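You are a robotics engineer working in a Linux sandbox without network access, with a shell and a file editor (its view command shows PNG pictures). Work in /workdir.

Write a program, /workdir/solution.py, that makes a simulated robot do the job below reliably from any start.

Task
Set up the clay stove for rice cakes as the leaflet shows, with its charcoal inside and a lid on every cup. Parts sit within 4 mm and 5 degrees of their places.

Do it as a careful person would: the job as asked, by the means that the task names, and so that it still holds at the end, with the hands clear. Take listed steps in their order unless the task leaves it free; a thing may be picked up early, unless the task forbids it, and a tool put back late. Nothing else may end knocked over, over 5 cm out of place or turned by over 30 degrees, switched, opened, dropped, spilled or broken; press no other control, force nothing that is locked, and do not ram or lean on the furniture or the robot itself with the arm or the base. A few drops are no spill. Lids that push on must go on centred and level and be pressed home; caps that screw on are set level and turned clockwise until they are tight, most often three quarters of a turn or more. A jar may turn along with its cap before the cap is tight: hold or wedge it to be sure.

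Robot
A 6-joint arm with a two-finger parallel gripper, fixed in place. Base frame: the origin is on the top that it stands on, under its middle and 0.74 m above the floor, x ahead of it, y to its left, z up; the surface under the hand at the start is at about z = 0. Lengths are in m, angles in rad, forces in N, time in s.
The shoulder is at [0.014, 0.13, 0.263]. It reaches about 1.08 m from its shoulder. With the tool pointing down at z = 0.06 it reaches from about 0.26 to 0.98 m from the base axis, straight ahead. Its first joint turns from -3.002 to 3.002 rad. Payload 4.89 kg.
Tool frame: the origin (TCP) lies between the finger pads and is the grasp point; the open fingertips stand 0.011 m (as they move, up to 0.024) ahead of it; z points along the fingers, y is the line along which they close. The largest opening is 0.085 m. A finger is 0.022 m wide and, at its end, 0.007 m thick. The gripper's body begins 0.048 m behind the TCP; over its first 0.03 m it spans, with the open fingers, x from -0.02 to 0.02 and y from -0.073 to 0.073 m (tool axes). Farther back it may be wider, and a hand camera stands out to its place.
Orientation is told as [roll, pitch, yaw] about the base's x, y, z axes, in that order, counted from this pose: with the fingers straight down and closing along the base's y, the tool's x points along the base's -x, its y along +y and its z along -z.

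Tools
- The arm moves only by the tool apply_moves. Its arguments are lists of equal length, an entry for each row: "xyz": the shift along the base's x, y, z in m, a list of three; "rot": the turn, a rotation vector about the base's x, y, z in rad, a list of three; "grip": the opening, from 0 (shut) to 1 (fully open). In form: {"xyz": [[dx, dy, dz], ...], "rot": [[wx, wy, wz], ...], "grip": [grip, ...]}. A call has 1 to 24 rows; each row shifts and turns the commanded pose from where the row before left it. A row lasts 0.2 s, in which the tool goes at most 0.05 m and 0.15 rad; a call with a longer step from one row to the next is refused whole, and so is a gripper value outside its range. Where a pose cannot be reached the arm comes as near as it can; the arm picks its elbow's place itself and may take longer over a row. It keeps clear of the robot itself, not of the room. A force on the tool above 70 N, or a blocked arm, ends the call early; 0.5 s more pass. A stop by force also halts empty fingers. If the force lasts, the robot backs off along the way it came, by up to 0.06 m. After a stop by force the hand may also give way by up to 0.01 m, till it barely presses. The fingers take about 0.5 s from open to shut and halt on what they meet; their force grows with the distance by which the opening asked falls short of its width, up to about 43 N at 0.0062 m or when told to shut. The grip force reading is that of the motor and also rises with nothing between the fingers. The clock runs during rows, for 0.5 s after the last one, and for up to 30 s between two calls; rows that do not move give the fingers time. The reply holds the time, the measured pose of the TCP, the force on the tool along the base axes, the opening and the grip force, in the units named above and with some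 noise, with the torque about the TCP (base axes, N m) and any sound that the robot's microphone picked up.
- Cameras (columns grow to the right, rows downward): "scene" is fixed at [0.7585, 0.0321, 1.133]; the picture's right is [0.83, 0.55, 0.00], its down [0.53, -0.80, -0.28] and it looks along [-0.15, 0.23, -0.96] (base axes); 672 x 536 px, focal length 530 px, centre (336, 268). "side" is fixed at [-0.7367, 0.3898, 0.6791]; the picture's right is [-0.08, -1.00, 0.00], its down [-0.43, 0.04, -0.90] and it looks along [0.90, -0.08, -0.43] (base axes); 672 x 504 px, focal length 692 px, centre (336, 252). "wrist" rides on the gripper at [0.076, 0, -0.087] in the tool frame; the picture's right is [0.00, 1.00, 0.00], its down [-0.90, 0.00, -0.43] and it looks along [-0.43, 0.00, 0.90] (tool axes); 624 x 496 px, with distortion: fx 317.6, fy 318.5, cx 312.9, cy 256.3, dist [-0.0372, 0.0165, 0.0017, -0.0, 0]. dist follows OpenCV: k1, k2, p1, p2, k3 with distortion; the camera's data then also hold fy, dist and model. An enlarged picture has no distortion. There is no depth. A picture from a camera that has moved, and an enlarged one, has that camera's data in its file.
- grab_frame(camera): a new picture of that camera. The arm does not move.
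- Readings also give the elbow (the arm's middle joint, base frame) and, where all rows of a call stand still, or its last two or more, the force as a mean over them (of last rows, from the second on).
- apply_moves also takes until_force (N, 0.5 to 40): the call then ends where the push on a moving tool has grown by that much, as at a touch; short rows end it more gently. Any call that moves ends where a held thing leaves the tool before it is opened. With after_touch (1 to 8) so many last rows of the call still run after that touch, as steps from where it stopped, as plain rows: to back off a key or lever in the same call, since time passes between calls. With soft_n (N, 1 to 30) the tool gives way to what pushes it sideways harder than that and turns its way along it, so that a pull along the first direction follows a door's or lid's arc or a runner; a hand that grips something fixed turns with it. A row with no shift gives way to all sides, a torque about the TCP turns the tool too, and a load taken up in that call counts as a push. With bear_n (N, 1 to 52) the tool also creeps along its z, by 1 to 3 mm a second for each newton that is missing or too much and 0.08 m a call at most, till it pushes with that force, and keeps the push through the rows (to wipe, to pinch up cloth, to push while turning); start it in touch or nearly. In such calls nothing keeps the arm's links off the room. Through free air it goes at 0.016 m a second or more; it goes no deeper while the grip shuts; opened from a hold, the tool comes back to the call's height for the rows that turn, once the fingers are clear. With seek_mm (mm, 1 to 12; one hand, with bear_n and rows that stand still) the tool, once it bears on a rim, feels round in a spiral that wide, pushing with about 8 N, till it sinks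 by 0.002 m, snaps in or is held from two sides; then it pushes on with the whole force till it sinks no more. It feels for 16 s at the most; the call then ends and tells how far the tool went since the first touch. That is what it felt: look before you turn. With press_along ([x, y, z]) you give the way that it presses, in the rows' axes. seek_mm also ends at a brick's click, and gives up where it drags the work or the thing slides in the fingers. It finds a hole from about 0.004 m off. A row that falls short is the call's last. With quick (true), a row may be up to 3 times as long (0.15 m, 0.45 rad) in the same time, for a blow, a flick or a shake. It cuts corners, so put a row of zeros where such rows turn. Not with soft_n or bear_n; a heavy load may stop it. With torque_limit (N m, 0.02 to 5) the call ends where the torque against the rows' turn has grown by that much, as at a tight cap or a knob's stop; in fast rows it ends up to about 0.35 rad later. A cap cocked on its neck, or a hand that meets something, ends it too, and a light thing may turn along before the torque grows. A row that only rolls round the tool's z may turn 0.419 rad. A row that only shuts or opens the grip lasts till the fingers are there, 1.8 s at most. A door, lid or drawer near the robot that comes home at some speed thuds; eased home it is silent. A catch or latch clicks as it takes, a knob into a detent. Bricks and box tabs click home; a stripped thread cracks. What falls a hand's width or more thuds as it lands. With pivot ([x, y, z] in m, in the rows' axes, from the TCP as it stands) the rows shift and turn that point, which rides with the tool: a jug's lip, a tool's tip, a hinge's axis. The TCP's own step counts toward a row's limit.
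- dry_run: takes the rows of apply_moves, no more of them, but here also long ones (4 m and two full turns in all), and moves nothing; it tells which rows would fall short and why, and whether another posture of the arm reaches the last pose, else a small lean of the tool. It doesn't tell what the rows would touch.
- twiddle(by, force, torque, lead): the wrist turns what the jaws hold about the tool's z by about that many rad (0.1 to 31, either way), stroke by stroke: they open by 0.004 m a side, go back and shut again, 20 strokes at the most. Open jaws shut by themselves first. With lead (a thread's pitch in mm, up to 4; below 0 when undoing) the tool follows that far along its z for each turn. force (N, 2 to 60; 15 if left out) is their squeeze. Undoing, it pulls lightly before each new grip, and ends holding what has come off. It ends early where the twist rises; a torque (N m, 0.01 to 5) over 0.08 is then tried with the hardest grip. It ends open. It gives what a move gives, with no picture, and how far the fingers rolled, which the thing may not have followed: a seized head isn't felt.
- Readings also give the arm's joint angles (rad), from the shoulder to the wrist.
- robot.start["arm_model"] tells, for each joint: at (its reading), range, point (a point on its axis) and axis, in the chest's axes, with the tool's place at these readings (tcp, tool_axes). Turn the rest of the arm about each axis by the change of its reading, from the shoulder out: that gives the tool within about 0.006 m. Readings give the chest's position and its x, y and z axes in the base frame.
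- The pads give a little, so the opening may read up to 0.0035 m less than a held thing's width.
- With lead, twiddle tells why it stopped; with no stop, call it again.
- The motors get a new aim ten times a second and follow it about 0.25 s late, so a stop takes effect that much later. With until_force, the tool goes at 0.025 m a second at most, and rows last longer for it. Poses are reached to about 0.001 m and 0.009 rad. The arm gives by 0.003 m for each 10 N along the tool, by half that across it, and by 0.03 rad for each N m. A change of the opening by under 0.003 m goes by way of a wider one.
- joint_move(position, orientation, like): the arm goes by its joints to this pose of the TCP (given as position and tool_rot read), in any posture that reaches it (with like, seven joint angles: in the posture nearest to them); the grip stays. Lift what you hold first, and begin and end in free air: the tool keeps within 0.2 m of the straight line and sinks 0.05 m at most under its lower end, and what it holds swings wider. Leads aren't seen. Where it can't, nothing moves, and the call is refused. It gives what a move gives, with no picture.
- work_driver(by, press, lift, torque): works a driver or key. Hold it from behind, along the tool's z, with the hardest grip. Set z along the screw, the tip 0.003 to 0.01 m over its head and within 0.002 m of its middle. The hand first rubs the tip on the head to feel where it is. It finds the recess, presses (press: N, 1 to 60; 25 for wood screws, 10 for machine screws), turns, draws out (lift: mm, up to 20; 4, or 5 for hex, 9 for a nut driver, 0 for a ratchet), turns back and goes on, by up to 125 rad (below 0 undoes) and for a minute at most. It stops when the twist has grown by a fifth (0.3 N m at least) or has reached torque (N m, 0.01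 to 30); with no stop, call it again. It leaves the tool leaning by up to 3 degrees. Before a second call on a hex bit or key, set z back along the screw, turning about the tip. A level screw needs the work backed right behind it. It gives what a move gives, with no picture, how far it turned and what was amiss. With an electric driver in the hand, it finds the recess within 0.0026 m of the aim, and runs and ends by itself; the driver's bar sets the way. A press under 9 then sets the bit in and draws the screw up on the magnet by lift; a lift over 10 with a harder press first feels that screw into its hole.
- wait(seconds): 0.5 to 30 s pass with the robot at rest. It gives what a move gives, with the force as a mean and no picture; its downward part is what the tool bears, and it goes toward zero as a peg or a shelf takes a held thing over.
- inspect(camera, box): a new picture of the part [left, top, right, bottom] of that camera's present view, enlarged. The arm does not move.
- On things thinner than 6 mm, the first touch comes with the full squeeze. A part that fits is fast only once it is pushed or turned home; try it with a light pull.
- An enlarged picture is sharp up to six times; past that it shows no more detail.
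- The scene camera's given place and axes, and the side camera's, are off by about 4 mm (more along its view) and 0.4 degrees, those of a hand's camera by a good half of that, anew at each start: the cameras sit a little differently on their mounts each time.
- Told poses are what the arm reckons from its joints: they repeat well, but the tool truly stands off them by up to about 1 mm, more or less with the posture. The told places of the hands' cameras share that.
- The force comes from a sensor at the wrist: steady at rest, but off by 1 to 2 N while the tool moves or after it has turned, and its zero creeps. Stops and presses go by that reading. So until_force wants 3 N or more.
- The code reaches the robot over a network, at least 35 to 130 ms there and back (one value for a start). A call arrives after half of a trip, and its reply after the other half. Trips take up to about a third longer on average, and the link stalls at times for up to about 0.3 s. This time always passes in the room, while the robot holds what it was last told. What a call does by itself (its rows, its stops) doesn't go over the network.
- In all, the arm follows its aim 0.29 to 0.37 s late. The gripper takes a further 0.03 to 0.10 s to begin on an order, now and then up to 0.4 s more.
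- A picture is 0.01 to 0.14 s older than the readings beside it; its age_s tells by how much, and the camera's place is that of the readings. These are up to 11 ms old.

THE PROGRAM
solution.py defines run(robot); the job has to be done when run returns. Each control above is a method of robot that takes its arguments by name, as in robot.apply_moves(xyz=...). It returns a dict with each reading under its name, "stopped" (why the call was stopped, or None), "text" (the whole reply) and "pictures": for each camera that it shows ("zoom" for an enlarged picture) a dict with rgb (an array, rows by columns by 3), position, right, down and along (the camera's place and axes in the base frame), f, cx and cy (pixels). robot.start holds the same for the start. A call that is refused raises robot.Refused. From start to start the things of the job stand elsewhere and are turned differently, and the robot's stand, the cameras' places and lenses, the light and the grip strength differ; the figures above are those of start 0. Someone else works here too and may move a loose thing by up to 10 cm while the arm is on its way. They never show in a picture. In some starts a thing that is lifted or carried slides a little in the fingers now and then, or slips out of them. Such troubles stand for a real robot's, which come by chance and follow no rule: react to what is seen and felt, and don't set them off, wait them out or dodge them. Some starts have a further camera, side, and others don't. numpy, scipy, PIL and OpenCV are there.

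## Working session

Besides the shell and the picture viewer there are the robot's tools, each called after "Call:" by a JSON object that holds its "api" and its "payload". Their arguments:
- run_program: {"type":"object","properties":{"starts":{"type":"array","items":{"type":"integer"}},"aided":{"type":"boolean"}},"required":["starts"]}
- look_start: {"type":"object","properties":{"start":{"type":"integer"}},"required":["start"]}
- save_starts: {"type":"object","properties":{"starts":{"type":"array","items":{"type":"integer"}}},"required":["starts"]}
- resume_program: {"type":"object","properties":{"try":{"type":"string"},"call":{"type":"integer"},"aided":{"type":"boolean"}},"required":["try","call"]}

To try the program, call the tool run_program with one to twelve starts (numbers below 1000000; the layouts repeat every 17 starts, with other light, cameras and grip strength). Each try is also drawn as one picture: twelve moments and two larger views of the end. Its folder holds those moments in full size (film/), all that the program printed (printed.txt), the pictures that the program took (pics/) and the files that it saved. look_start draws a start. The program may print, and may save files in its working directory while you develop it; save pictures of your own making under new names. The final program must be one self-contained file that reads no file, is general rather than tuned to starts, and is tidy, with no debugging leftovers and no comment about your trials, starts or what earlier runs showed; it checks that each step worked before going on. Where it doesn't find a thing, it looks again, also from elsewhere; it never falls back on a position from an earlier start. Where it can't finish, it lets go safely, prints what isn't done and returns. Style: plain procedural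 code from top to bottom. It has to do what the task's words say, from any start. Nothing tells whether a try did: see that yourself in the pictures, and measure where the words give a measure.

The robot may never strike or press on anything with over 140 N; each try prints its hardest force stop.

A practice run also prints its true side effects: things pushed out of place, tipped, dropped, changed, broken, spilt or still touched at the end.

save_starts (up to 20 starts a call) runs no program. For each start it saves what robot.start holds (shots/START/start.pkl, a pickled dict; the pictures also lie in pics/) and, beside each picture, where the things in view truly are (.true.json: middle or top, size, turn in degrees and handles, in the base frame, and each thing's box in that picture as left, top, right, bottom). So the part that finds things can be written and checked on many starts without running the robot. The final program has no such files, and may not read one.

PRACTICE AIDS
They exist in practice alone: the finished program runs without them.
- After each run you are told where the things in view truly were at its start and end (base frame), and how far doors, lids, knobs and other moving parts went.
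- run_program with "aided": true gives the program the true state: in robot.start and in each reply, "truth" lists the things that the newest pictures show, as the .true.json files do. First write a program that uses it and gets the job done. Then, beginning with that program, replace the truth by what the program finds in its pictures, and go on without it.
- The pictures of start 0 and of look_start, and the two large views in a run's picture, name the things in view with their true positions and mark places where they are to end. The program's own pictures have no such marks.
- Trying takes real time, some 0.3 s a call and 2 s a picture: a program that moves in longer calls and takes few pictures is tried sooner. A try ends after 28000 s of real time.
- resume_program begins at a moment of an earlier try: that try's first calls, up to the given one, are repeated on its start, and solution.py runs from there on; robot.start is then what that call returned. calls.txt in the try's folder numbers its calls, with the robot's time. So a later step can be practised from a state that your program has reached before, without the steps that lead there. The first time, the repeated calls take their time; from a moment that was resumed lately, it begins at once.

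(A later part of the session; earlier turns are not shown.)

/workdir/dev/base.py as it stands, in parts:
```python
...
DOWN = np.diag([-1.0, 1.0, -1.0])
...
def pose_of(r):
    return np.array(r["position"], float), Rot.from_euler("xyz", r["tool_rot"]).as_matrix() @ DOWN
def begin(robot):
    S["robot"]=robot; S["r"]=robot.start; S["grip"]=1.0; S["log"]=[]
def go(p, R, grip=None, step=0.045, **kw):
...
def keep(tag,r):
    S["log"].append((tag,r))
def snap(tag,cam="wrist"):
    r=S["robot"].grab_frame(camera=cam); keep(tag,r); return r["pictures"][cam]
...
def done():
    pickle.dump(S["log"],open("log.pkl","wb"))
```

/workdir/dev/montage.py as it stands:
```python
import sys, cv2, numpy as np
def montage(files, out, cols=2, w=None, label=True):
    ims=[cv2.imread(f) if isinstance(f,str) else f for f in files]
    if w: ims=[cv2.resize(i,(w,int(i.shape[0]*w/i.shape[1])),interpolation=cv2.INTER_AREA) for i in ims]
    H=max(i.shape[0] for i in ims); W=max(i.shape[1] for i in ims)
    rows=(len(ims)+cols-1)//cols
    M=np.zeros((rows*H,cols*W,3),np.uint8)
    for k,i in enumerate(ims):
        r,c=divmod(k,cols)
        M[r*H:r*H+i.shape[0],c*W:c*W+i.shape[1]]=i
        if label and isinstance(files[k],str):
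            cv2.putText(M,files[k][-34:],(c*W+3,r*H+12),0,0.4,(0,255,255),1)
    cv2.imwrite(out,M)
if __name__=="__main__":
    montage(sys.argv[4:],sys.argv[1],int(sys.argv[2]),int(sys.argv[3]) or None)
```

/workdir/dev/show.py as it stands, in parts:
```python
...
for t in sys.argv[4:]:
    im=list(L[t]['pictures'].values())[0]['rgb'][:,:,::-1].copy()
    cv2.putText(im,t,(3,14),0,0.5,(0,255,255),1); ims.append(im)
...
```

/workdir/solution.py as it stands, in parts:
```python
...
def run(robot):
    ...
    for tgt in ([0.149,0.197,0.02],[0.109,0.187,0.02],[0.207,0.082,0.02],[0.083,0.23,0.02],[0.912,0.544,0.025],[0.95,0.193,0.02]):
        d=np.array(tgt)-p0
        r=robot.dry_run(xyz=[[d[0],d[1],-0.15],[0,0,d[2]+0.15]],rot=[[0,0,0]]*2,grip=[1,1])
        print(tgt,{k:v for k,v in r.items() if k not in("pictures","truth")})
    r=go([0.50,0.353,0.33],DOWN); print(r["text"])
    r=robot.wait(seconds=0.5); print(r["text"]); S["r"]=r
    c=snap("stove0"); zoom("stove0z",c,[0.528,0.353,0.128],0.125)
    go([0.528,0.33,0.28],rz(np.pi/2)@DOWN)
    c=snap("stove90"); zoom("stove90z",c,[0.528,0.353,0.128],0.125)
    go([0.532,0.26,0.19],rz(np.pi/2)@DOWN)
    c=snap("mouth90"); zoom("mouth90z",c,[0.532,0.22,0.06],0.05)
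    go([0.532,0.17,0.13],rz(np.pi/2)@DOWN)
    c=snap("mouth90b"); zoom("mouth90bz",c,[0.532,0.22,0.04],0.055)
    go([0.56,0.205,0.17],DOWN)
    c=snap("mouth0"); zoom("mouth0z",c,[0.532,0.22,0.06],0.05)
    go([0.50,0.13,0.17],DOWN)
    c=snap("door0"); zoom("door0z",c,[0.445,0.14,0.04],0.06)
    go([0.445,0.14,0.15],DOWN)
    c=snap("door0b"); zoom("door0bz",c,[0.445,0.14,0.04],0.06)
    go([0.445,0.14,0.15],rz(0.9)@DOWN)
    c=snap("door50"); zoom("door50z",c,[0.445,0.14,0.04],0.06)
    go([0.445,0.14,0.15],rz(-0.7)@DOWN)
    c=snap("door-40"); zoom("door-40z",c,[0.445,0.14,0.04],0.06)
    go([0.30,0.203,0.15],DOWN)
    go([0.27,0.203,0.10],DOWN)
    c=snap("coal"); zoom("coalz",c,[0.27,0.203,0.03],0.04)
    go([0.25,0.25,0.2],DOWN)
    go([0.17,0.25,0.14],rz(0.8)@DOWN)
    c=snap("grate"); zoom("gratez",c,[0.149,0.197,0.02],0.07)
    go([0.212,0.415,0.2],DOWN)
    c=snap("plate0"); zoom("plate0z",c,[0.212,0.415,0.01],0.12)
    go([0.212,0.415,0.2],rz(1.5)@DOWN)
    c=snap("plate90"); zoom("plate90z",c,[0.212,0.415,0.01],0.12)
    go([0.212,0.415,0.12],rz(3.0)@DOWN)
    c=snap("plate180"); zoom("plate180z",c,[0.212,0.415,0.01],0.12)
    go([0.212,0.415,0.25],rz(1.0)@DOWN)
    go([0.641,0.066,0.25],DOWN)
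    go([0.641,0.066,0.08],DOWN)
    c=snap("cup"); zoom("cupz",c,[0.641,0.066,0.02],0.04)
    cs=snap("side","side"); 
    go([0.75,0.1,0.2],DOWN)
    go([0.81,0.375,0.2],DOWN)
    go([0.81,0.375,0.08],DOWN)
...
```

View /tmp/m1.png

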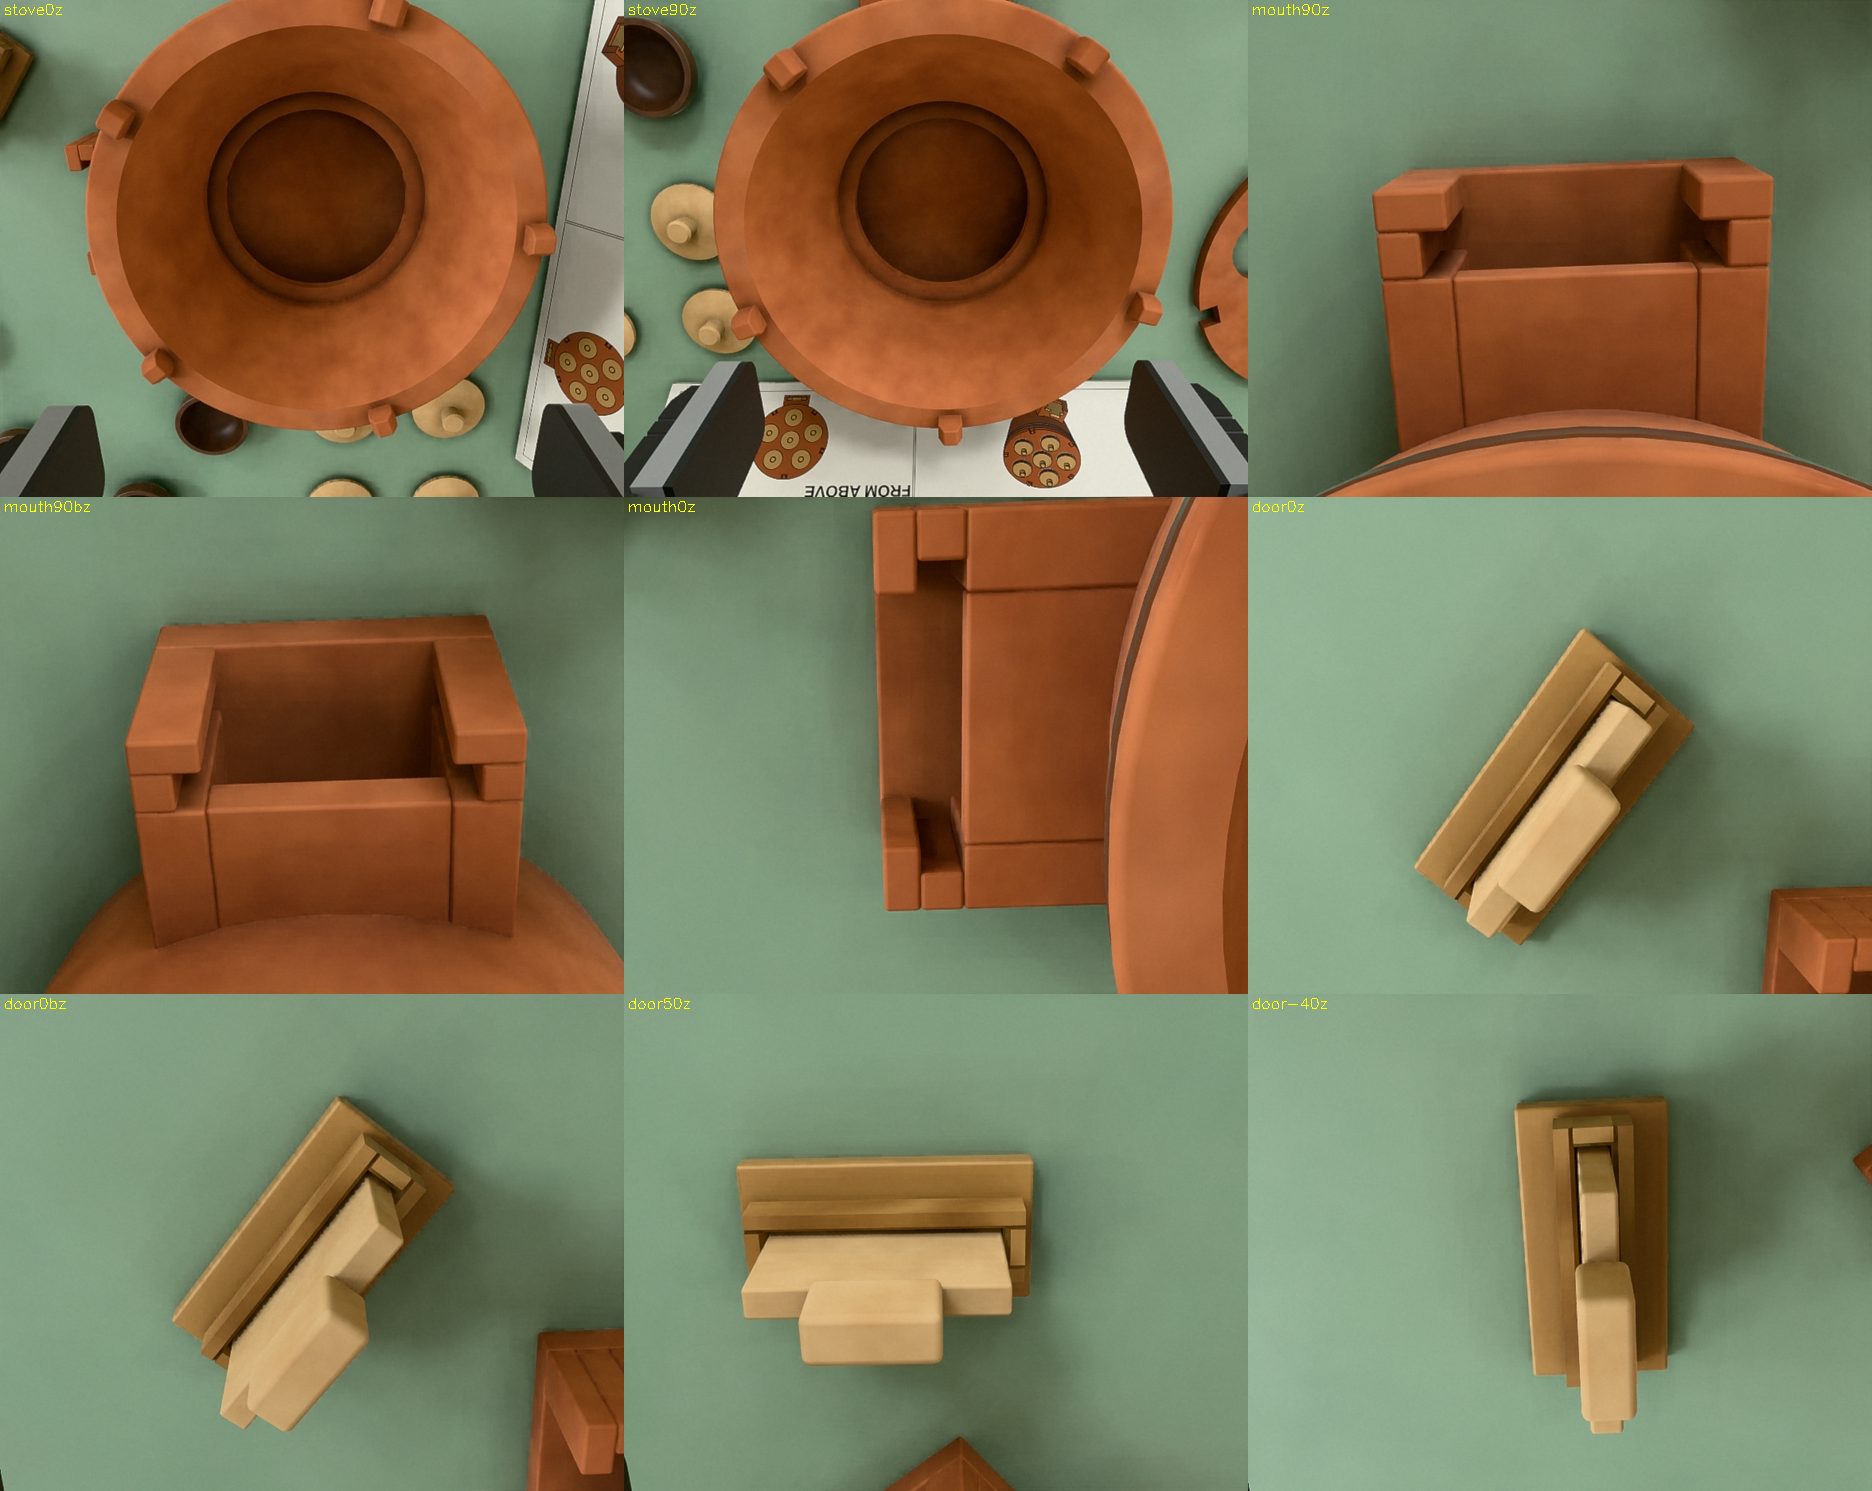

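View /tmp/m2.png

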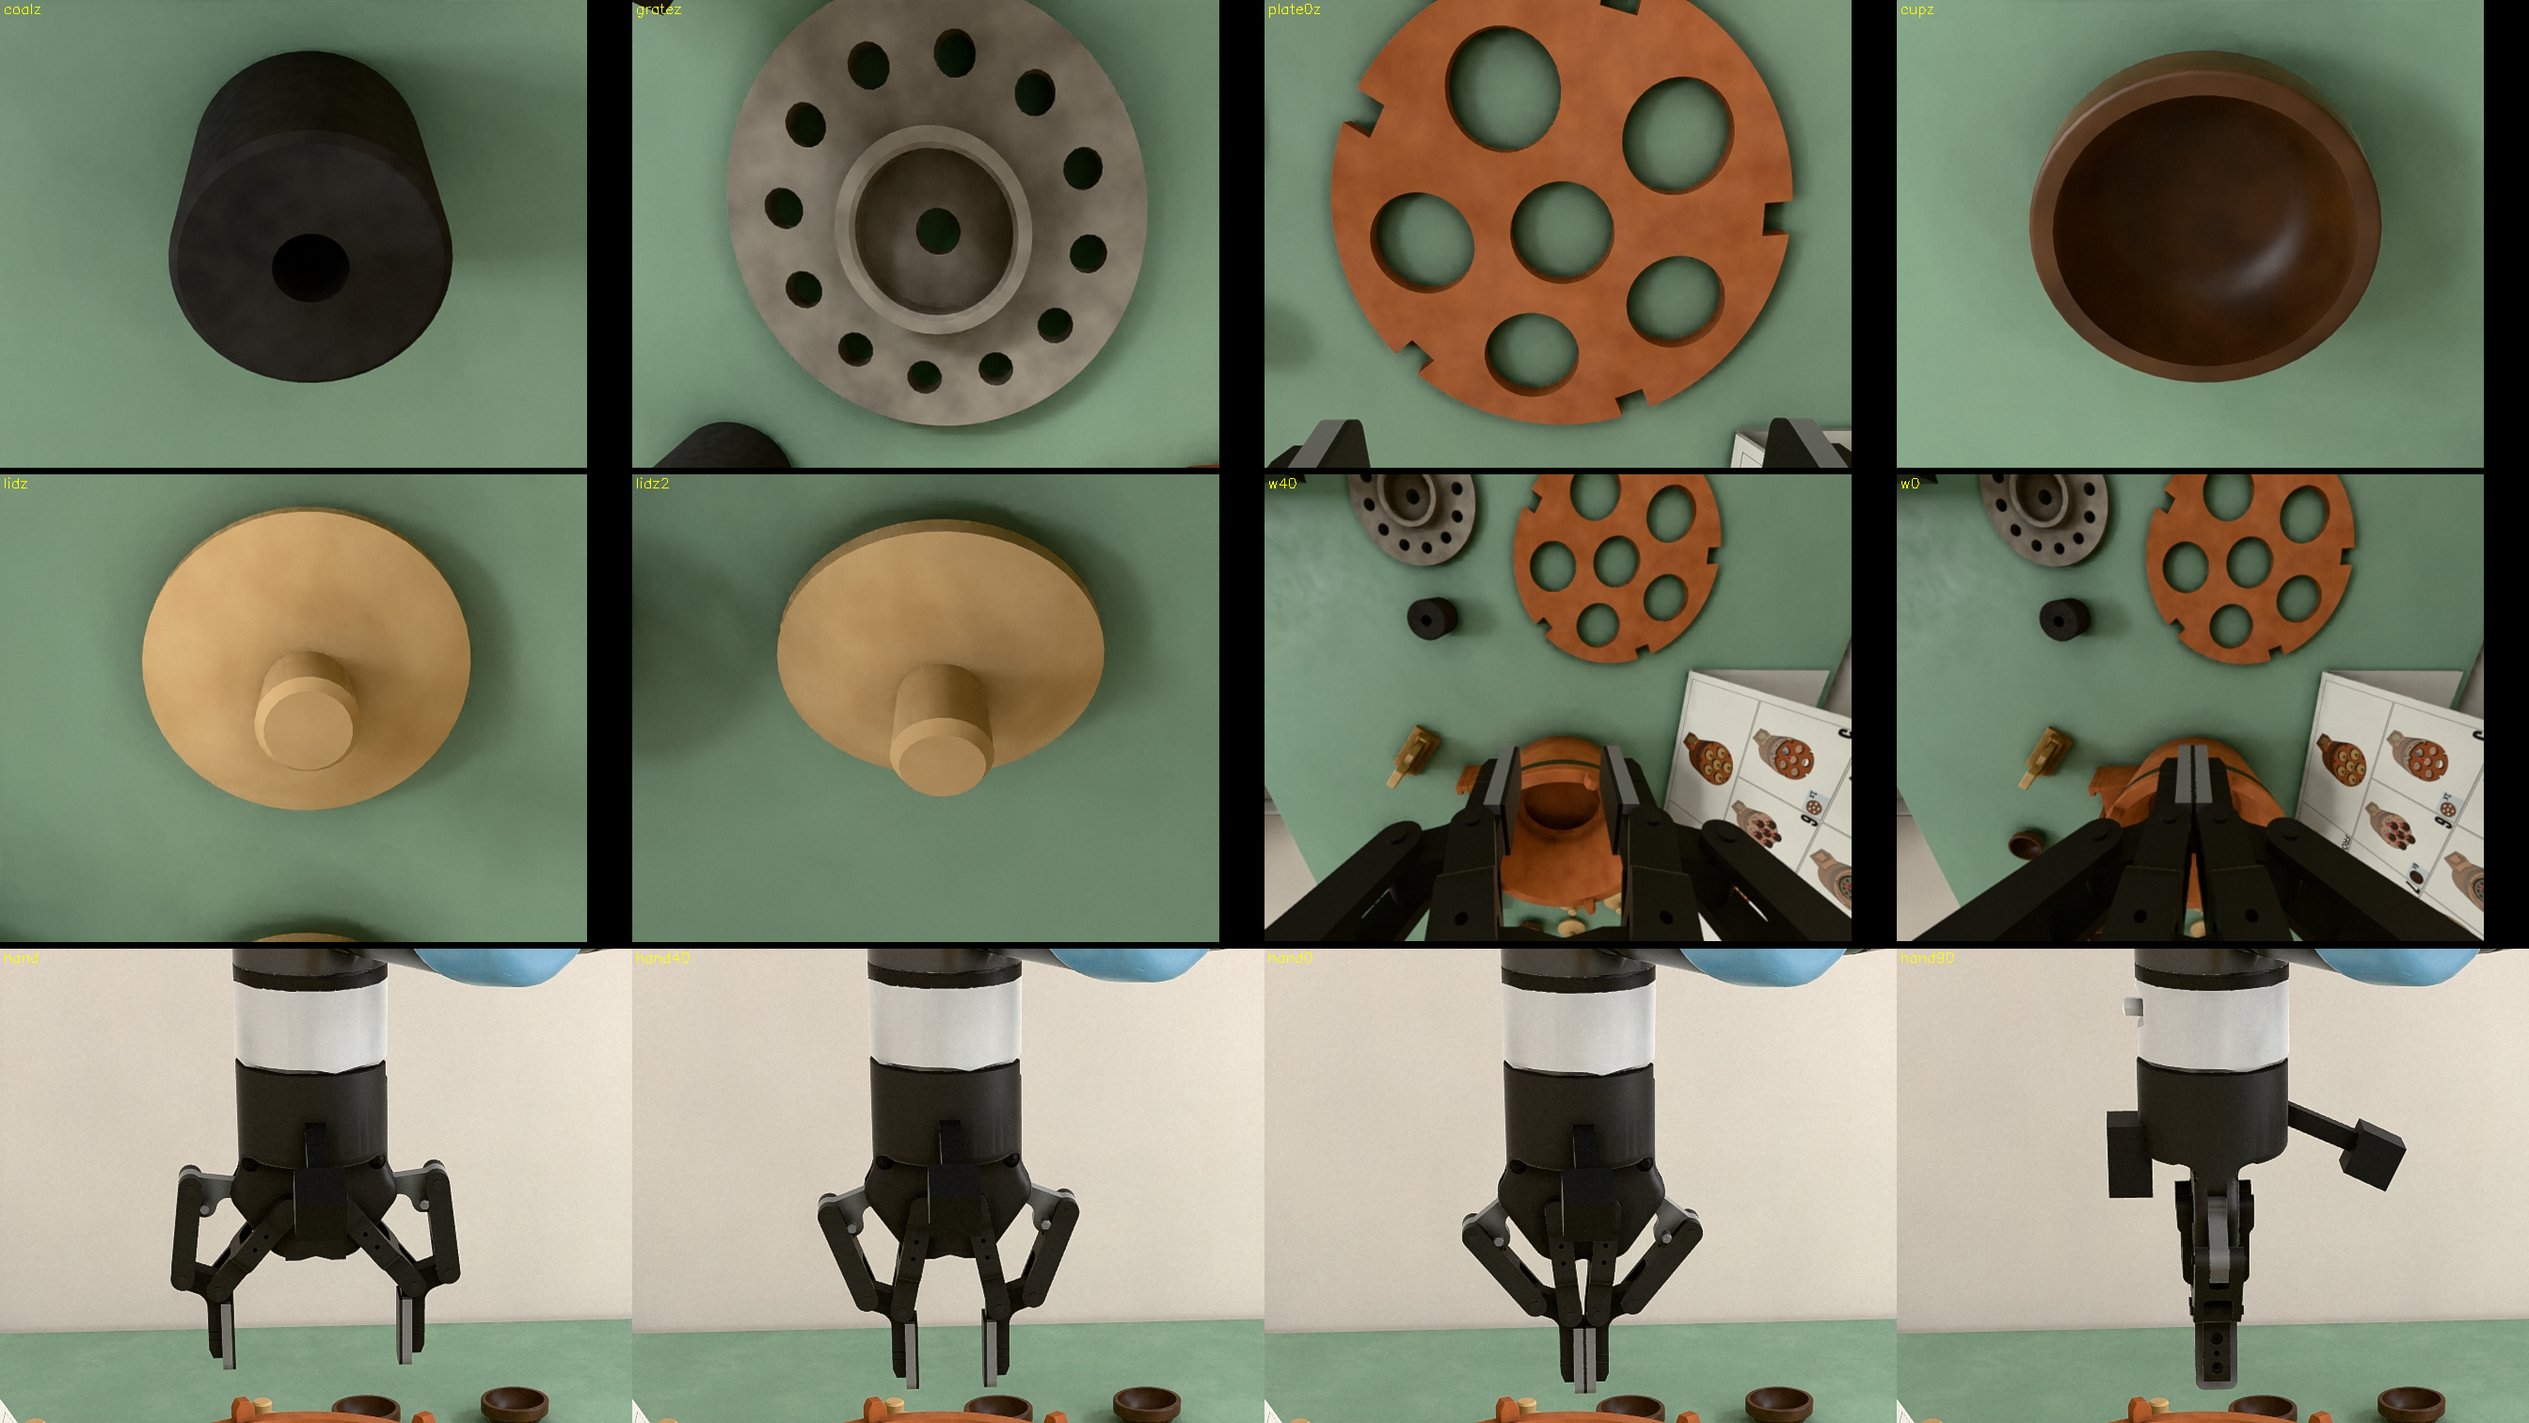

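```bash
cd /workdir; cat > dev/geo.py <<'EOF'
import numpy as np, cv2, pickle
from scipy.spatial.transform import Rotation as Rot
from scipy.optimize import least_squares
from scipy.ndimage import gaussian_filter1d
def rv(v): return Rot.from_rotvec(v).as_matrix()
def rz(a): return rv([0,0,a])
def cam(pic,he=np.zeros(6)):
    A=np.array([pic["right"],pic["down"],pic["along"]]).T
    U,_,V=np.linalg.svd(A); A=U@V
    return dict(p=np.array(pic["position"])+A@he[:3],A=A@rv(he[3:6]),f=pic["f"],fy=pic.get("fy",pic["f"]),cx=pic["cx"],cy=pic["cy"],dist=pic.get("dist",[0]*5),rgb=pic["rgb"])
OFF=0.5
def proj(c,P):
    d=(np.atleast_2d(P)-c["p"])@c["A"]
    x=d[:,0]/d[:,2];y=d[:,1]/d[:,2]
    k1,k2,p1,p2,k3=c["dist"]; r=x*x+y*y; g=1+r*(k1+r*(k2+r*k3))
    return np.c_[c["cx"]-OFF+c["f"]*(x*g+2*p1*x*y+p2*(r+2*x*x)),c["cy"]-OFF+c["fy"]*(y*g+p1*(r+2*y*y)+2*p2*x*y)]
def ray(c,uv):
    K=np.array([[c["f"],0,c["cx"]-OFF],[0,c["fy"],c["cy"]-OFF],[0,0,1]])
    xy=cv2.undistortPoints(np.array(uv,float).reshape(-1,1,2),K,np.array(c["dist"],float)).reshape(-1,2)
    return np.c_[xy,np.ones(len(xy))]@c["A"].T
def onz(c,uv,z):
    d=ray(c,uv); return c["p"]+d*((z-c["p"][2])/d[:,2])[:,None]
def edges(c,P,N,rng,mode="green"):
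    # N: outward 3D normal in the horizontal plane
    T=np.cross([0,0,1],N)
    u=proj(c,P); t=proj(c,P+T*1e-4)-u; t/=np.linalg.norm(t,axis=1)[:,None]
    n=np.c_[t[:,1],-t[:,0]]; n*=np.sign(((proj(c,P+N*1e-4)-u)*n).sum(1))[:,None]
    s=np.arange(-rng,rng+.1,0.5)
    im=cv2.GaussianBlur(c["rgb"].astype(np.float32),(0,0),0.8)
    X=(u[:,None,:]+n[:,None,:]*s[None,:,None]).astype(np.float32)
    pr=cv2.remap(im,X[...,0],X[...,1],cv2.INTER_LINEAR,borderMode=cv2.BORDER_REPLICATE)
    if mode=="green": g=np.gradient(pr[...,1]-pr[...,0],axis=1)
    elif mode=="up": g=np.gradient(pr.mean(2),axis=1)
    elif mode=="down": g=-np.gradient(pr.mean(2),axis=1)
    else: g=np.linalg.norm(np.gradient(pr,axis=1),axis=2)
    k=np.clip(g.argmax(1),1,len(s)-2); i=np.arange(len(k))
    a,b,d=g[i,k-1],g[i,k],g[i,k+1]
    off=s[k]+0.5*np.clip(0.5*(a-d)/np.minimum(a-2*b+d,-1e-6),-1,1)
    H,W=im.shape[:2]
    ok=(u[:,0]>5)&(u[:,0]<W-5)&(u[:,1]>5)&(u[:,1]<H-5)&(b>0.5)
    return u+n*off[:,None],n,ok
def circ(c,r,z,n=72):
    a=np.arange(n)*2*np.pi/n; N=np.c_[np.cos(a),np.sin(a),0*a]
    return np.array([c[0],c[1],z])+r*N,N
EOF
cat > dev/cal0.py <<'EOF'
from geo import *
L=dict(pickle.load(open('/workdir/runs/003_start0/log.pkl','rb')))
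pic=lambda t:list(L[t]['pictures'].values())[0]
tags=['plate0z','plate90z','plate180z','plate0','plate90','plate180','w40']
def model(x):
    cx,cy,z,yaw,pitch,rh,R=x[:7]
    Ps,Ns=[],[]
    P,N=circ((cx,cy),rh,z); Ps.append(P);Ns.append(-N)
    for k in range(5):
        a=yaw-np.pi/2+k*2*np.pi/5
        P,N=circ((cx+pitch*np.cos(a),cy+pitch*np.sin(a)),rh,z); Ps.append(P);Ns.append(-N)
    P,N=circ((cx,cy),R,z,200); Ps.append(P);Ns.append(N)
    return np.vstack(Ps),np.vstack(Ns)
for use in (tags[:3],tags[3:],tags):
  x=np.r_[0.212,0.415,0.011,0.07,0.072,0.025,0.116,np.zeros(6)]
  for rng in (20,8,4,3,3):
    obs=[]
    for t in use:
        c=cam(pic(t),x[7:]); P,N=model(x)
        q,n,ok=edges(c,P,N,rng); ok&=((P-c['p'])*N).sum(1)>0.005
        obs.append((t,q,n,ok))
    def res(x,split=False):
        P,N=model(x); r=[((proj(cam(pic(t),x[7:]),P)-q)*n).sum(1)[ok] for t,q,n,ok in obs]
        return r if split else np.concatenate(r+[[(x[2]-0.011)*1e4]])
    s=least_squares(res,x,loss='cauchy',f_scale=max(0.3,rng/6),x_scale=1e-3); x=s.x
  print(np.round(x*1000,2),[round(float(np.median(abs(r))),3) for r in res(x,True)])
  print('  sd',np.round(np.sqrt(np.diag(np.linalg.inv(s.jac.T@s.jac)))*0.2*1000,3))
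np.save('/workdir/dev/he0.npy',x[7:])
for t in L:
    r=L[t]; p=pic(t)
    if 'z' in t or 'hand' in t or t=='side': continue
    R=Rot.from_euler('xyz',r['tool_rot']).as_matrix()@np.diag([-1,1,-1])
    c=cam(p)
    print(t,np.round(R.T@(c['p']-r['position'])*1000,1),np.round(Rot.from_matrix(R.T@c['A']).as_rotvec(),4),p['age_s'], np.round((cam(pic(t+'z'))['p']-c['p'])*1000,1) if t+'z' in L else '',np.round(Rot.from_matrix(cam(pic(t+'z'))['A']@c['A'].T).as_rotvec(),4) if t+'z' in L else '')
print(L['plate0z'].keys())
EOF
cd dev; python3 cal0.py
```

```text
[ 210.21  416.71   11.   -229.75   72.01   26.51  116.01   20.98    3.65
    4.86    4.54 -126.79  275.55] [0.107, 0.128, 0.179]
  sd [1.2000e-02 9.0000e-03 2.0000e-02 2.8161e+01 2.8000e-02 1.7000e-02
 3.5000e-02 1.9850e+00 5.9300e-01 2.8400e-01 2.2600e-01 1.2027e+01
 2.5475e+01]
[ 2.1035e+02  4.1673e+02  1.1000e+01  7.4200e+01  7.2060e+01  2.6440e+01
  1.1609e+02 -1.2600e+00  1.2000e-01  3.1800e+00  2.2100e+00  3.0000e+00
  8.6000e-01] [0.115, 0.114, 0.13, 0.1]
  sd [0.012 0.012 0.02  0.347 0.024 0.017 0.026 0.082 0.066 0.06  0.232 0.318
 0.232]
[ 2.1033e+02  4.1668e+02  1.1000e+01  7.4510e+01  7.2020e+01  2.6520e+01
  1.1599e+02 -1.1700e+00  2.1000e-01  3.4700e+00  2.9700e+00  2.9000e+00
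  4.2000e-01] [0.125, 0.179, 0.208, 0.151, 0.11, 0.122, 0.122]
  sd [0.007 0.007 0.02  0.257 0.017 0.011 0.02  0.049 0.044 0.049 0.15  0.199
 0.197]Traceback (most recent call last):
  File "/workdir/dev/cal0.py", line 32, in <module>
    R=Rot.from_euler('xyz',r['tool_rot']).as_matrix()@np.diag([-1,1,-1])
                           ~^^^^^^^^^^^^
KeyError: 'tool_rot'
```

```bash
cd /workdir/dev; cat > cal1.py <<'EOF'
from geo import *
L=dict(pickle.load(open('/workdir/runs/003_start0/log.pkl','rb')))
pic=lambda t:list(L[t]['pictures'].values())[0]
print(L['plate0'].keys(),L['plate0z'].keys(),L['plate0']['text'])
he=np.load('he0.npy')
for t in L:
    if t+'z' in L:
        c=cam(pic(t));print(t,np.round(c['p'],4),np.round((cam(pic(t+'z'))['p']-c['p'])*1000,1),np.round(Rot.from_matrix(cam(pic(t+'z'))['A']@c['A'].T).as_rotvec(),4),pic(t)['age_s'],pic(t+'z')['age_s'])
def fitc(tags,x0,fixed,mode='green',vis=1,sign=1,rngs=(15,8,4,3)):
    x=np.array(x0,float)
    for rng in rngs:
        obs=[]
        for t in tags:
            c=cam(pic(t),he); P,N=circ(x[:2],x[3],x[2],150); N=N*sign
            q,n,ok=edges(c,P,N,rng,mode)
            if vis: ok&=vis*((P-c['p'])*N).sum(1)>0.002
            obs.append((c,q,n,ok))
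        def res(x):
            P,N=circ(x[:2],x[3],x[2],150)
            return np.concatenate([((proj(c,P)-q)*n).sum(1)[ok] for c,q,n,ok in obs]+[[(x[i]-x0[i])*1e5 for i in fixed]])
        s=least_squares(res,x,loss='soft_l1' if rng>5 else 'cauchy',f_scale=max(0.3,rng/6),x_scale=1e-3); x=s.x
    print(tags,np.round(x*1000,2),len(s.fun),round(float(np.median(abs(s.fun))),2)); return x
fitc(['coalz'],[.27,.203,.0435,.022],[2]);fitc(['coalz'],[.27,.203,.0435,.022],[3]);x=fitc(['coalz'],[.27,.203,.0,.022],[2],vis=-1)
fitc(['coalz'],[x[0],x[1],.045,.006],[2],mode='up',vis=0)
fitc(['cupz'],[.641,.066,.024,.029],[2]);fitc(['cupz'],[.641,.066,.024,.029],[3]);fitc(['cupz'],[.641,.066,.024,.025],[2],mode='up',vis=0)
fitc(['lidz'],[.81,.375,.008,.029],[3]);fitc(['lidz2'],[.9,.375,.008,.029],[3])
x=fitc(['lidz'],[.81,.375,.008,.029],[3],mode='down',vis=0)
fitc(['lidz'],[x[0],x[1],.031,.007],[2],mode='any',vis=0,rngs=(6,4,3))
fitc(['lidz'],[x[0],x[1],.029,.008],[0,1],mode='down',vis=-1,rngs=(8,4,3))
fitc(['lidz'],[x[0],x[1],.013,.008],[0,1],mode='up',vis=-1,rngs=(8,4,3))
fitc(['lidz'],[x[0],x[1],.004,.029],[0,1,3],vis=-1,rngs=(4,3))
x=fitc(['gratez'],[.149,.197,.01,.0655],[3])
fitc(['gratez'],[x[0],x[1],.024,.029],[2],mode='down',vis=0,rngs=(8,4,3));fitc(['gratez'],[x[0],x[1],.024,.025],[2],mode='up',vis=0,rngs=(4,3));fitc(['gratez'],[x[0],x[1],.022,.0235],[2],mode='up',vis=0,rngs=(3,3))
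fitc(['gratez'],[x[0],x[1],x[2],.007],[2],mode='up',vis=0,rngs=(8,4,3))
c=cam(pic('gratez'),he)
P=onz(c,(np.array([[884,67],[972,54],[1054,94],[1103,171],[1108,258],[1074,331],[1014,375],[941,383],[871,355],[818,294],[798,212],[820,126]])*2688/2576-[672,0]),x[2])
print(np.round(np.hypot(*(P[:,:2]-x[:2]).T)*1000,1),np.round(np.degrees(np.arctan2(P[:,1]-x[1],P[:,0]-x[0]))))
S=['stove0z','stove90z']
x=fitc(S,[.528,.353,.126,.116],[],vis=0,rngs=(25,15,8,4,3))
fitc(S,[.528,.353,.126,.116],[3],vis=0,rngs=(25,15,8,4,3))
fitc(S,[x[0],x[1],.126,.1],[],mode='up',vis=0)
fitc(S,[x[0],x[1],.05,.058],[],mode='up',vis=0)
fitc(S,[x[0],x[1],.06,.069],[],mode='up',vis=0,rngs=(8,4,3))
def tri(obs):
    A=np.zeros((3,3));b=np.zeros(3);cs=[]
    for t,uv in obs:
        c=cam(pic(t),he);d=ray(c,uv)[0];d/=np.linalg.norm(d);M=np.eye(3)-np.outer(d,d);A+=M;b+=M@c['p'];cs.append((c,uv))
    P=np.linalg.solve(A,b); return P,[float(np.round(np.linalg.norm(proj(c,P)[0]-uv),1)) for c,uv in cs]
yaw=np.radians(2)
for name,o in dict(postA_outfront=[('mouth90z',(125,197)),('mouth90bz',(125,248)),('mouth0z',(262,412))],
   postA_infront=[('mouth90z',(200,195)),('mouth90bz',(199,245)),('mouth0z',(262,352))],
   postA_inback=[('mouth90z',(202,229)),('mouth90bz',(201,275)),('mouth0z',(296,351))],
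   sideA_infront=[('mouth90z',(172,233)),('mouth90bz',(172,278)),('mouth0z',(299,376))],
   sideA_inback=[('mouth90z',(175,277)),('mouth90bz',(175,314)),('mouth0z',(338,374))],
   roofA=[('mouth90z',(203,278)),('mouth90bz',(205,314)),('mouth0z',(341,350))],
   roofB=[('mouth90z',(450,269)),('mouth90bz',(452,305)),('mouth0z',(344,93))],
   postB_outfront=[('mouth90z',(525,181)),('mouth90bz',(527,235)),('mouth0z',(249,15))],
   postB_inback=[('mouth90z',(453,220)),('mouth90bz',(454,266)),('mouth0z',(292,94))],
   sideB_inback=[('mouth90z',(480,266)),('mouth90bz',(482,303)),('mouth0z',(341,61))],
   floorA=[('mouth90bz',(215,153)),('mouth0z',(258,301))],
   floorB=[('mouth90bz',(435,146)),('mouth90z',(433,166))],
   ).items():
    P,e=tri(o);print(name,np.round(rz(-yaw)@(P-[x[0],x[1],0])*1000,1),e)
D={}
for name,o in dict(tabA=[('door0z',(339,291)),('door0bz',(332,316)),('door50z',(317,327)),('door-40z',(333,304))],
  tabB=[('door0z',(372,314)),('door0bz',(368,344)),('door50z',(318,367)),('door-40z',(387,303))],
  tabC=[('door0z',(289,416)),('door0bz',(289,439)),('door50z',(178,370)),('door-40z',(388,425))],
  tabD=[('door0z',(256,395)),('door0bz',(251,415)),('door50z',(176,331)),('door-40z',(335,427))],
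  shA=[('door0z',(381,218)),('door0bz',(378,229)),('door50z',(387,293)),('door-40z',(336,199))],
  shB=[('door0z',(403,235)),('door0bz',(403,248)),('door50z',(387,320)),('door-40z',(370,198))],
  shC=[('door0z',(241,441)),('door0bz',(244,435)),('door50z',(120,325)),('door-40z',(375,439))],
  shD=[('door0z',(220,426)),('door0bz',(220,419)),('door50z',(118,299)),('door-40z',(343,440))],
  baseA=[('door0z',(334,135)),('door0bz',(338,108)),('door50z',(409,171)),('door-40z',(268,117))],
  baseB=[('door0z',(446,231)),('door0bz',(454,198)),('door-40z',(419,113))],
  baseD=[('door0z',(167,370)),('door0bz',(173,327)),('door50z',(113,177)),('door-40z',(286,381))],
  railA=[('door0z',(361,167)),('door0bz',(364,152)),('door50z',(402,220)),('door-40z',(319,137))],
  ).items():
    D[name]=tri(o)
m=np.mean([D['sh'+k][0] for k in 'ABCD'],0); v=D['shC'][0]+D['shD'][0]-D['shA'][0]-D['shB'][0]; a=np.arctan2(v[1],v[0]); print(m,np.degrees(a))
for k,(P,e) in D.items(): print(k,np.round(rz(-a)@(P-[m[0],m[1],0])*1000,1),e)
EOF
python3 cal1.py
```

```text
dict_keys(['stopped', 'text', 'taken', 'truth', 'pictures']) dict_keys(['stopped', 'text', '1.83 times; it has an f, cx and cy of its own', 'truth', 'pictures']) taken
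stove0 [0.4227 0.3533 0.4167] [0.  0.1 0. ] [0. 0. 0.] 0.054 0.023
stove90 [0.5258 0.2556 0.3675] [0. 0. 0.] [-0.0001 -0.0001 -0.0003] 0.056 0.035
mouth90 [0.53   0.1843 0.2776] [0.  0.1 0. ] [-0.0003 -0.0002 -0.0001] 0.041 0.044
mouth90b [0.5305 0.0954 0.2168] [0. 0. 0.] [-0.0005 -0.0001 -0.0001] 0.049 0.029
mouth0 [0.4832 0.2062 0.256 ] [ 0.  -0.1  0. ] [0.0001 0.     0.0002] 0.028 0.031
door0 [0.4225 0.1313 0.2572] [0.  0.1 0. ] [-0.0007  0.0005 -0.    ] 0.026 0.039
door0b [0.3672 0.1409 0.2371] [0.  0.  0.1] [0.     0.0003 0.0001] 0.035 0.048
door50 [0.3972 0.0811 0.2369] [0. 0. 0.] [-0.      0.     -0.0004] 0.051 0.03
door-40 [0.3863 0.1894 0.2365] [0. 0. 0.] [-0.     -0.      0.0001] 0.053 0.033
coal [0.1926 0.2035 0.1871] [ 0.  -0.1  0. ] [ 0.0001 -0.     -0.    ] 0.028 0.032
grate [0.116  0.1973 0.2266] [0. 0. 0.] [ 0.0001  0.0002 -0.0001] 0.027 0.03
plate0 [0.135  0.4156 0.2876] [0.1 0.1 0.1] [0.0005 0.     0.0004] 0.033 0.046
plate90 [0.2053 0.3397 0.2867] [-0.1  0.   0. ] [-0.     -0.0001 -0.0002] 0.046 0.049
plate180 [0.2848 0.4048 0.2075] [0. 0. 0.] [ 0.0001 -0.     -0.0003] 0.039 0.052
cup [0.5632 0.0681 0.1665] [-0.1  0.  -0.1] [-0.     -0.0002  0.    ] 0.025 0.029
lid [0.7332 0.3749 0.1673] [0. 0. 0.] [ 0.0001 -0.0004 -0.    ] 0.028 0.031
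['coalz'] [268.14 204.49  43.5   21.97] 89 0.13
['coalz'] [268.25 204.49  43.29  22.  ] 89 0.13
['coalz'] [268.81 204.57  -0.    22.16] 60 0.1
['coalz'] [268.14 204.5   45.     5.97] 151 0.06
['cupz'] [638.87  67.58  24.    28.82] 94 0.15
['cupz'] [639.32  67.59  23.15  29.  ] 94 0.15
['cupz'] [640.51  66.21  24.    26.82] 101 0.93
['lidz'] [807.96 376.37   9.13  29.  ] 94 0.08
['lidz2'] [898.01 376.81   9.27  29.  ] 71 0.1
['lidz'] [807.91 376.35   9.14  29.  ] 151 0.14
['lidz'] [807.93 376.33  31.     6.98] 151 0.12
['lidz'] [807.91 376.35  29.03   8.5 ] 70 0.18
['lidz'] [807.91 376.06  18.47   8.19] 69 0.67
['lidz'] [807.91 376.35   6.01  29.  ] 57 0.19
['gratez'] [147.16 198.09   9.63  65.5 ] 130 0.13
['gratez'] [147.06 197.98  24.    28.99] 151 0.07
['gratez'] [147.06 197.96  24.    24.92] 151 0.09
['gratez'] [147.13 197.96  22.    23.44] 151 0.07
['gratez'] [147.11 197.98   9.63   6.95] 151 0.1
[48.1 48.1 48.2 48.1 47.9 47.8 47.9 47.7 47.9 48.1 48.1 48.3] [-112. -142. -172.  158.  128.   98.   68.   38.    8.  -22.  -52.  -82.]
['stove0z', 'stove90z'] [525.28 355.01 124.2  115.31] 256 0.19
['stove0z', 'stove90z'] [525.28 355.01 124.2  115.31] 257 0.19
['stove0z', 'stove90z'] [525.29 354.99 125.12  99.95] 198 0.15
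['stove0z', 'stove90z'] [523.04 352.71  34.99  61.68] 214 0.9
['stove0z', 'stove90z'] [525.3  355.04  58.05  66.36] 300 0.73
postA_outfront [  40.4 -146.3   51.6] [2.3, 1.0, 1.7]
postA_infront [  25.5 -146.2   51.6] [1.7, 2.2, 2.3]
postA_inback [  25.6 -139.1   51.9] [0.6, 1.4, 1.7]
sideA_infront [  31.7 -138.4   51.6] [1.0, 1.4, 1.0]
sideA_inback [  31.7 -129.7   52.1] [1.4, 0.6, 0.9]
roofA [  25.8 -129.2   52. ] [1.5, 2.3, 0.8]
roofB [ -26.4 -129.1   51. ] [2.4, 1.5, 1.1]
postB_outfront [ -41.  -146.8   52. ] [3.2, 1.2, 2.4]
postB_inback [ -26.7 -139.2   51.2] [1.6, 1.0, 0.8]
sideB_inback [ -32.5 -129.8   51.6] [1.9, 1.9, 0.1]
floorA [  25.6 -146.6   14. ] [0.7, 0.7]
floorB [ -26.4 -146.5   13.5] [2.6, 2.6]
[0.4620618  0.13836825 0.05259232] -37.6920552972549
tabA [-14.3  -4.4  71.1] [8.3, 2.8, 3.0, 5.5]
tabB [-14.4   5.4  71.3] [2.5, 1.4, 2.8, 1.2]
tabC [14.6  5.5 71.9] [2.2, 1.7, 1.5, 0.6]
tabD [14.2 -4.8 73.4] [5.2, 1.8, 1.5, 5.8]
shA [-30.6  -3.4  51.7] [4.0, 1.6, 2.3, 2.0]
shB [-30.8   3.4  52.1] [2.6, 0.5, 1.9, 1.1]
shC [30.9  3.6 52.8] [1.7, 0.5, 0.9, 1.1]
shD [30.4 -3.6 53.8] [1.7, 1.9, 1.9, 1.6]
baseA [-39.5 -20.1   7.9] [3.2, 1.7, 2.6, 1.1]
baseB [-39.5  19.    8.9] [0.7, 0.9, 0.8]
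baseD [ 39.  -19.5   8.6] [1.0, 1.0, 2.6, 1.0]
railA [-36.7  -9.1  17.4] [5.8, 3.6, 2.9, 8.8]
```

```bash
cd /workdir; cat dev/base.py > solution.py; cat >> solution.py <<'EOF'
def run(robot):
    begin(robot)
    Z=[[0,0,0]]
    def show(t,r): print(t,r["clock"],r["position"],r["tool_rot"],r["ft_force"],r.get("mean force"),r["finger_gap"],r["finger_force"],r["stopped"]); S["r"]=r; keep(t,r)
    for i in range(5): show("zero",robot.apply_moves(xyz=Z,rot=Z,grip=[1]))
    for i in range(3): show("wait",robot.wait(seconds=0.5))
    for i in range(8): show("ud",robot.apply_moves(xyz=[[0,0,0.01*(-1)**i]],rot=Z,grip=[1]))
    for i in range(6): show("big",robot.apply_moves(xyz=[[0.04*(-1)**i,0,0]]*4,rot=Z*4,grip=[1]*4))
    for i in range(4): show("tiny",robot.apply_moves(xyz=[[0.0005,0,0]],rot=Z,grip=[1]))
    for yaw in (0,1.5,3,-1.5,0):
        r=go([0.36,0.25,0.39],rz(yaw/2)@DOWN) if abs(yaw+1.5)<.1 else None
        if r: go([0.36,0.25,0.39],rz(-0.7)@DOWN)
        r=go([0.36,0.25,0.39],rz(yaw)@DOWN); c=snap("c"); 
        A=np.array([c["right"],c["down"],c["along"]]).T; p,R=pose_of(r)
        print("cam",np.round(c["position"]-p,4),np.round(Rot.from_matrix(R.T@A).as_rotvec(),4)); keep("m",r)
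        if yaw==3: go([0.36,0.25,0.39],rz(1.0)@DOWN)
    go([0.36,0.0,0.2],DOWN)
    for g in (1,0.78,0.68,0.52,0.35,0.2):
        go([0.40,0.0,0.032],DOWN,grip=g)
        show("touch",robot.apply_moves(xyz=[[0,0,-0.001]]*24,rot=Z*24,grip=[g]*24,until_force=3))
        if g==1: print(S["r"]["text"])
        show(" after",robot.apply_moves(xyz=Z*2,rot=Z*2,grip=[g]*2))
    go([0.36,0.25,0.25],DOWN,grip=1)
    p0,R0=pose_of(S["r"])
    for tgt in ([0.149,0.197],[0.109,0.187],[0.207,0.082],[0.083,0.23],[0.108,0.282],[0.219,0.178]):
        az=np.arctan2(tgt[1],tgt[0]-0.06); out=[]
        for da in (-0.8,-0.4,0,0.4,0.8):
            for lean in range(0,41,5):
                a=az+da
                R=rz(a)@rv([0,np.radians(lean),0])@DOWN
                p=np.r_[tgt,0.014]-R[:,2]*0.019
                pre=p+np.array([0.1*np.cos(az),0.1*np.sin(az),0.1])
                r=robot.dry_run(xyz=[list(pre-p0),list(p+[0,0,0.04]-pre),[0,0,-0.04]],rot=[list(Rot.from_matrix(R@R0.T).as_rotvec())]+Z*2,grip=[1]*3)
                if "row" not in r["text"] or "none" in r["text"]: break
            out.append(lean)
        print(tgt,out,r["text"])
    done()
EOF
cat > dev/leaf0.py <<'EOF'
from geo import *
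ims=[]
for s in range(17):
    st=pickle.load(open(f'/workdir/shots/{s}/start.pkl','rb'))
    c=cam(st['pictures']['scene'])
    X,Y=np.meshgrid(np.arange(-0.2,1.2,0.003),np.arange(1.0,-0.3,-0.003))
    u=proj(c,np.c_[X.ravel(),Y.ravel(),0*X.ravel()]).astype(np.float32).reshape(*X.shape,2)
    im=cv2.remap(c['rgb'],u[...,0],u[...,1],cv2.INTER_LINEAR)[:,:,::-1].copy()
    for x in np.arange(0,1.2,0.2): cv2.line(im,(int((x+.2)/.003),0),(int((x+.2)/.003),500),(255,255,0),1)
    for y in np.arange(-.2,1.0,0.2): cv2.line(im,(0,int((1-y)/.003)),(500,int((1-y)/.003)),(255,255,0),1)
    ims.append(im)
from montage import montage
montage([ims[i] for i in (0,1,2,4,6,7,9,12,16)],'/tmp/m1.png',3)
EOF
cd dev; python3 leaf0.py; cd ..; python3 dev/montage.py /tmp/m2.png 3 500 shots/{1,2,4,6,7,9}/pics/000_side.png
```

```text
(no output)
```

Call:
{"api": "run_program", "payload": {"starts": [0]}}

```text
start 0: the program ran to its end; ended at 107 s after 329 calls; force stops 0; side effects: none; picture: runs/004_start0/film.png
truly, at the start (base frame, m): clay stove middle [0.528, 0.338, 0.07], turned 2.0 degrees; fire grate middle [0.149, 0.197, 0.012], turned 8.0 degrees; charcoal briquette middle [0.27, 0.203, 0.023], turned -5.0 degrees; cup plate middle [0.212, 0.415, 0.006], turned 4.0 degrees; clay cup middle [0.641, 0.066, 0.012], turned -3.0 degrees; clay lid middle [0.711, 0.376, 0.016], turned -5.0 degrees; clay cup middle [0.75, 0.114, 0.012], turned 13.0 degrees; clay lid middle [0.81, 0.375, 0.016], turned 25.0 degrees; clay cup middle [0.907, 0.161, 0.012], turned 47.0 degrees; clay lid middle [0.9, 0.375, 0.016], turned 50.0 degrees; clay cup middle [0.712, 0.271, 0.012], turned 111.0 degrees; clay lid middle [0.707, 0.46, 0.016], turned 79.0 degrees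; clay cup middle [0.806, 0.205, 0.012], turned 150.0 degrees; clay lid middle [0.807, 0.467, 0.016], turned 98.0 degrees; clay cup middle [0.897, 0.288, 0.012], turned 179.0 degrees; clay lid middle [0.867, 0.56, 0.016], turned 136.0 degrees
truly, at the end (base frame, m): clay stove middle [0.528, 0.338, 0.07], turned 2.0 degrees; fire grate middle [0.149, 0.197, 0.012], turned 8.0 degrees; charcoal briquette middle [0.27, 0.203, 0.023], turned -5.0 degrees; cup plate middle [0.212, 0.415, 0.006], turned 4.0 degrees; clay cup middle [0.641, 0.066, 0.012], turned -3.0 degrees; clay lid middle [0.711, 0.376, 0.016], turned -5.0 degrees; clay cup middle [0.75, 0.114, 0.012], turned 13.0 degrees; clay lid middle [0.81, 0.375, 0.016], turned 25.0 degrees; clay cup middle [0.907, 0.161, 0.012], turned 47.0 degrees; clay lid middle [0.9, 0.375, 0.016], turned 50.0 degrees; clay cup middle [0.712, 0.271, 0.012], turned 111.0 degrees; clay lid middle [0.707, 0.46, 0.016], turned 79.0 degrees; clay cup middle [0.806, 0.205, 0.012], turned 150.0 degrees; clay lid middle [0.807, 0.467, 0.016], turned 98.0 degrees; clay cup middle [0.897, 0.288, 0.012], turned 179.0 degrees; clay lid middle [0.867, 0.56, 0.016], turned 136.0 degrees
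-0.0005, 0.0173] [-0.003, 0.0, -0.005] [-0.3, -0.1, 0.8] [-0.28, -0.11, 0.93] 0.0664 0.1 None
go [0.4   0.    0.032] err mm [-0.3 -0.3  0.6] rot err [ 0.002 -0.002  0.002] t 66.9 []
touch 70.4 [0.3999, -0.0003, 0.0194] [0.002, 0.0, 0.002] [-0.6, -0.5, 1.7] None 0.0576 0.1 stopped in row 15: the force on the tool changed by as much as was asked; the commanded pose now lies on the row's line, as far along as the tool got
 after 71.5 [0.3999, -0.0003, 0.0194] [0.002, -0.002, 0.002] [-0.5, -0.5, 1.7] [-0.43, -0.54, 1.61] 0.058 0.1 None
go [0.4   0.    0.032] err mm [-0.1  0.3  0.1] rot err [-0.002  0.003  0.002] t 72.5 []
touch 75.5 [0.3999, 0.0004, 0.0221] [-0.002, 0.005, 0.002] [0.1, 0.2, 0.8] None 0.0448 0.2 stopped in row 13: the force on the tool changed by as much as was asked; the commanded pose now lies on the row's line, as far along as the tool got
 after 76.7 [0.3999, 0.0004, 0.0221] [-0.002, 0.005, 0.002] [0.2, 0.4, 0.8] [0.13, 0.4, 0.59] 0.0448 0.1 None
go [0.4   0.    0.032] err mm [ 0.2 -0.  -0.2] rot err [ 0.002  0.005 -0.007] t 78.3 []
touch 81.1 [0.4001, 0.0001, 0.0235] [0.002, 0.005, -0.007] [0.2, -0.2, 1.6] None 0.0301 0.0 stopped in row 11: the force on the tool changed by as much as was asked; the commanded pose now lies on the row's line, as far along as the tool got
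 after 82.2 [0.4001, 0.0001, 0.0235] [0.002, 0.005, -0.007] [0.1, 0.0, 1.4] [0.16, -0.16, 1.5] 0.0301 0.1 None
go [0.4   0.    0.032] err mm [-0.2  0.1 -0.1] rot err [ 0.    -0.009  0.002] t 83.2 []
touch 85.7 [0.4002, -0.0003, 0.0245] [0.0, -0.009, 0.002] [0.1, -0.5, 0.5] None 0.0167 0.2 stopped in row 10: the force on the tool changed by as much as was asked; the commanded pose now lies on the row's line, as far along as the tool got
 after 86.9 [0.4001, -0.0002, 0.0246] [0.0, -0.009, 0.002] [0.1, -0.3, 0.4] [0.0, -0.3, 0.65] 0.0167 0.1 None
go [0.36 0.25 0.25] err mm [-0.7  0.1 -0.1] rot err [-0.002 -0.     0.002] t 89.2 []
[0.149, 0.197] [40, 40, 40, 40, 40] every row is in reach
[0.109, 0.187] [40, 40, 40, 40, 40] every row is in reach
[0.207, 0.082] [40, 40, 40, 40, 40] would fall short: row 2, 3 (row 2: the arm would meet the robot's body; short by 0.004 m and 0.0 rad; no clear posture reaches the last pose from here; it does with the tool turned by [-0.209, -0.087, 0.122] rad about the base axes)
[0.083, 0.23] [40, 40, 40, 40, 40] every row is in reach
[0.108, 0.282] [40, 40, 40, 40, 40] every row is in reach
[0.219, 0.178] [40, 40, 40, 40, 40] every row is in reach
```

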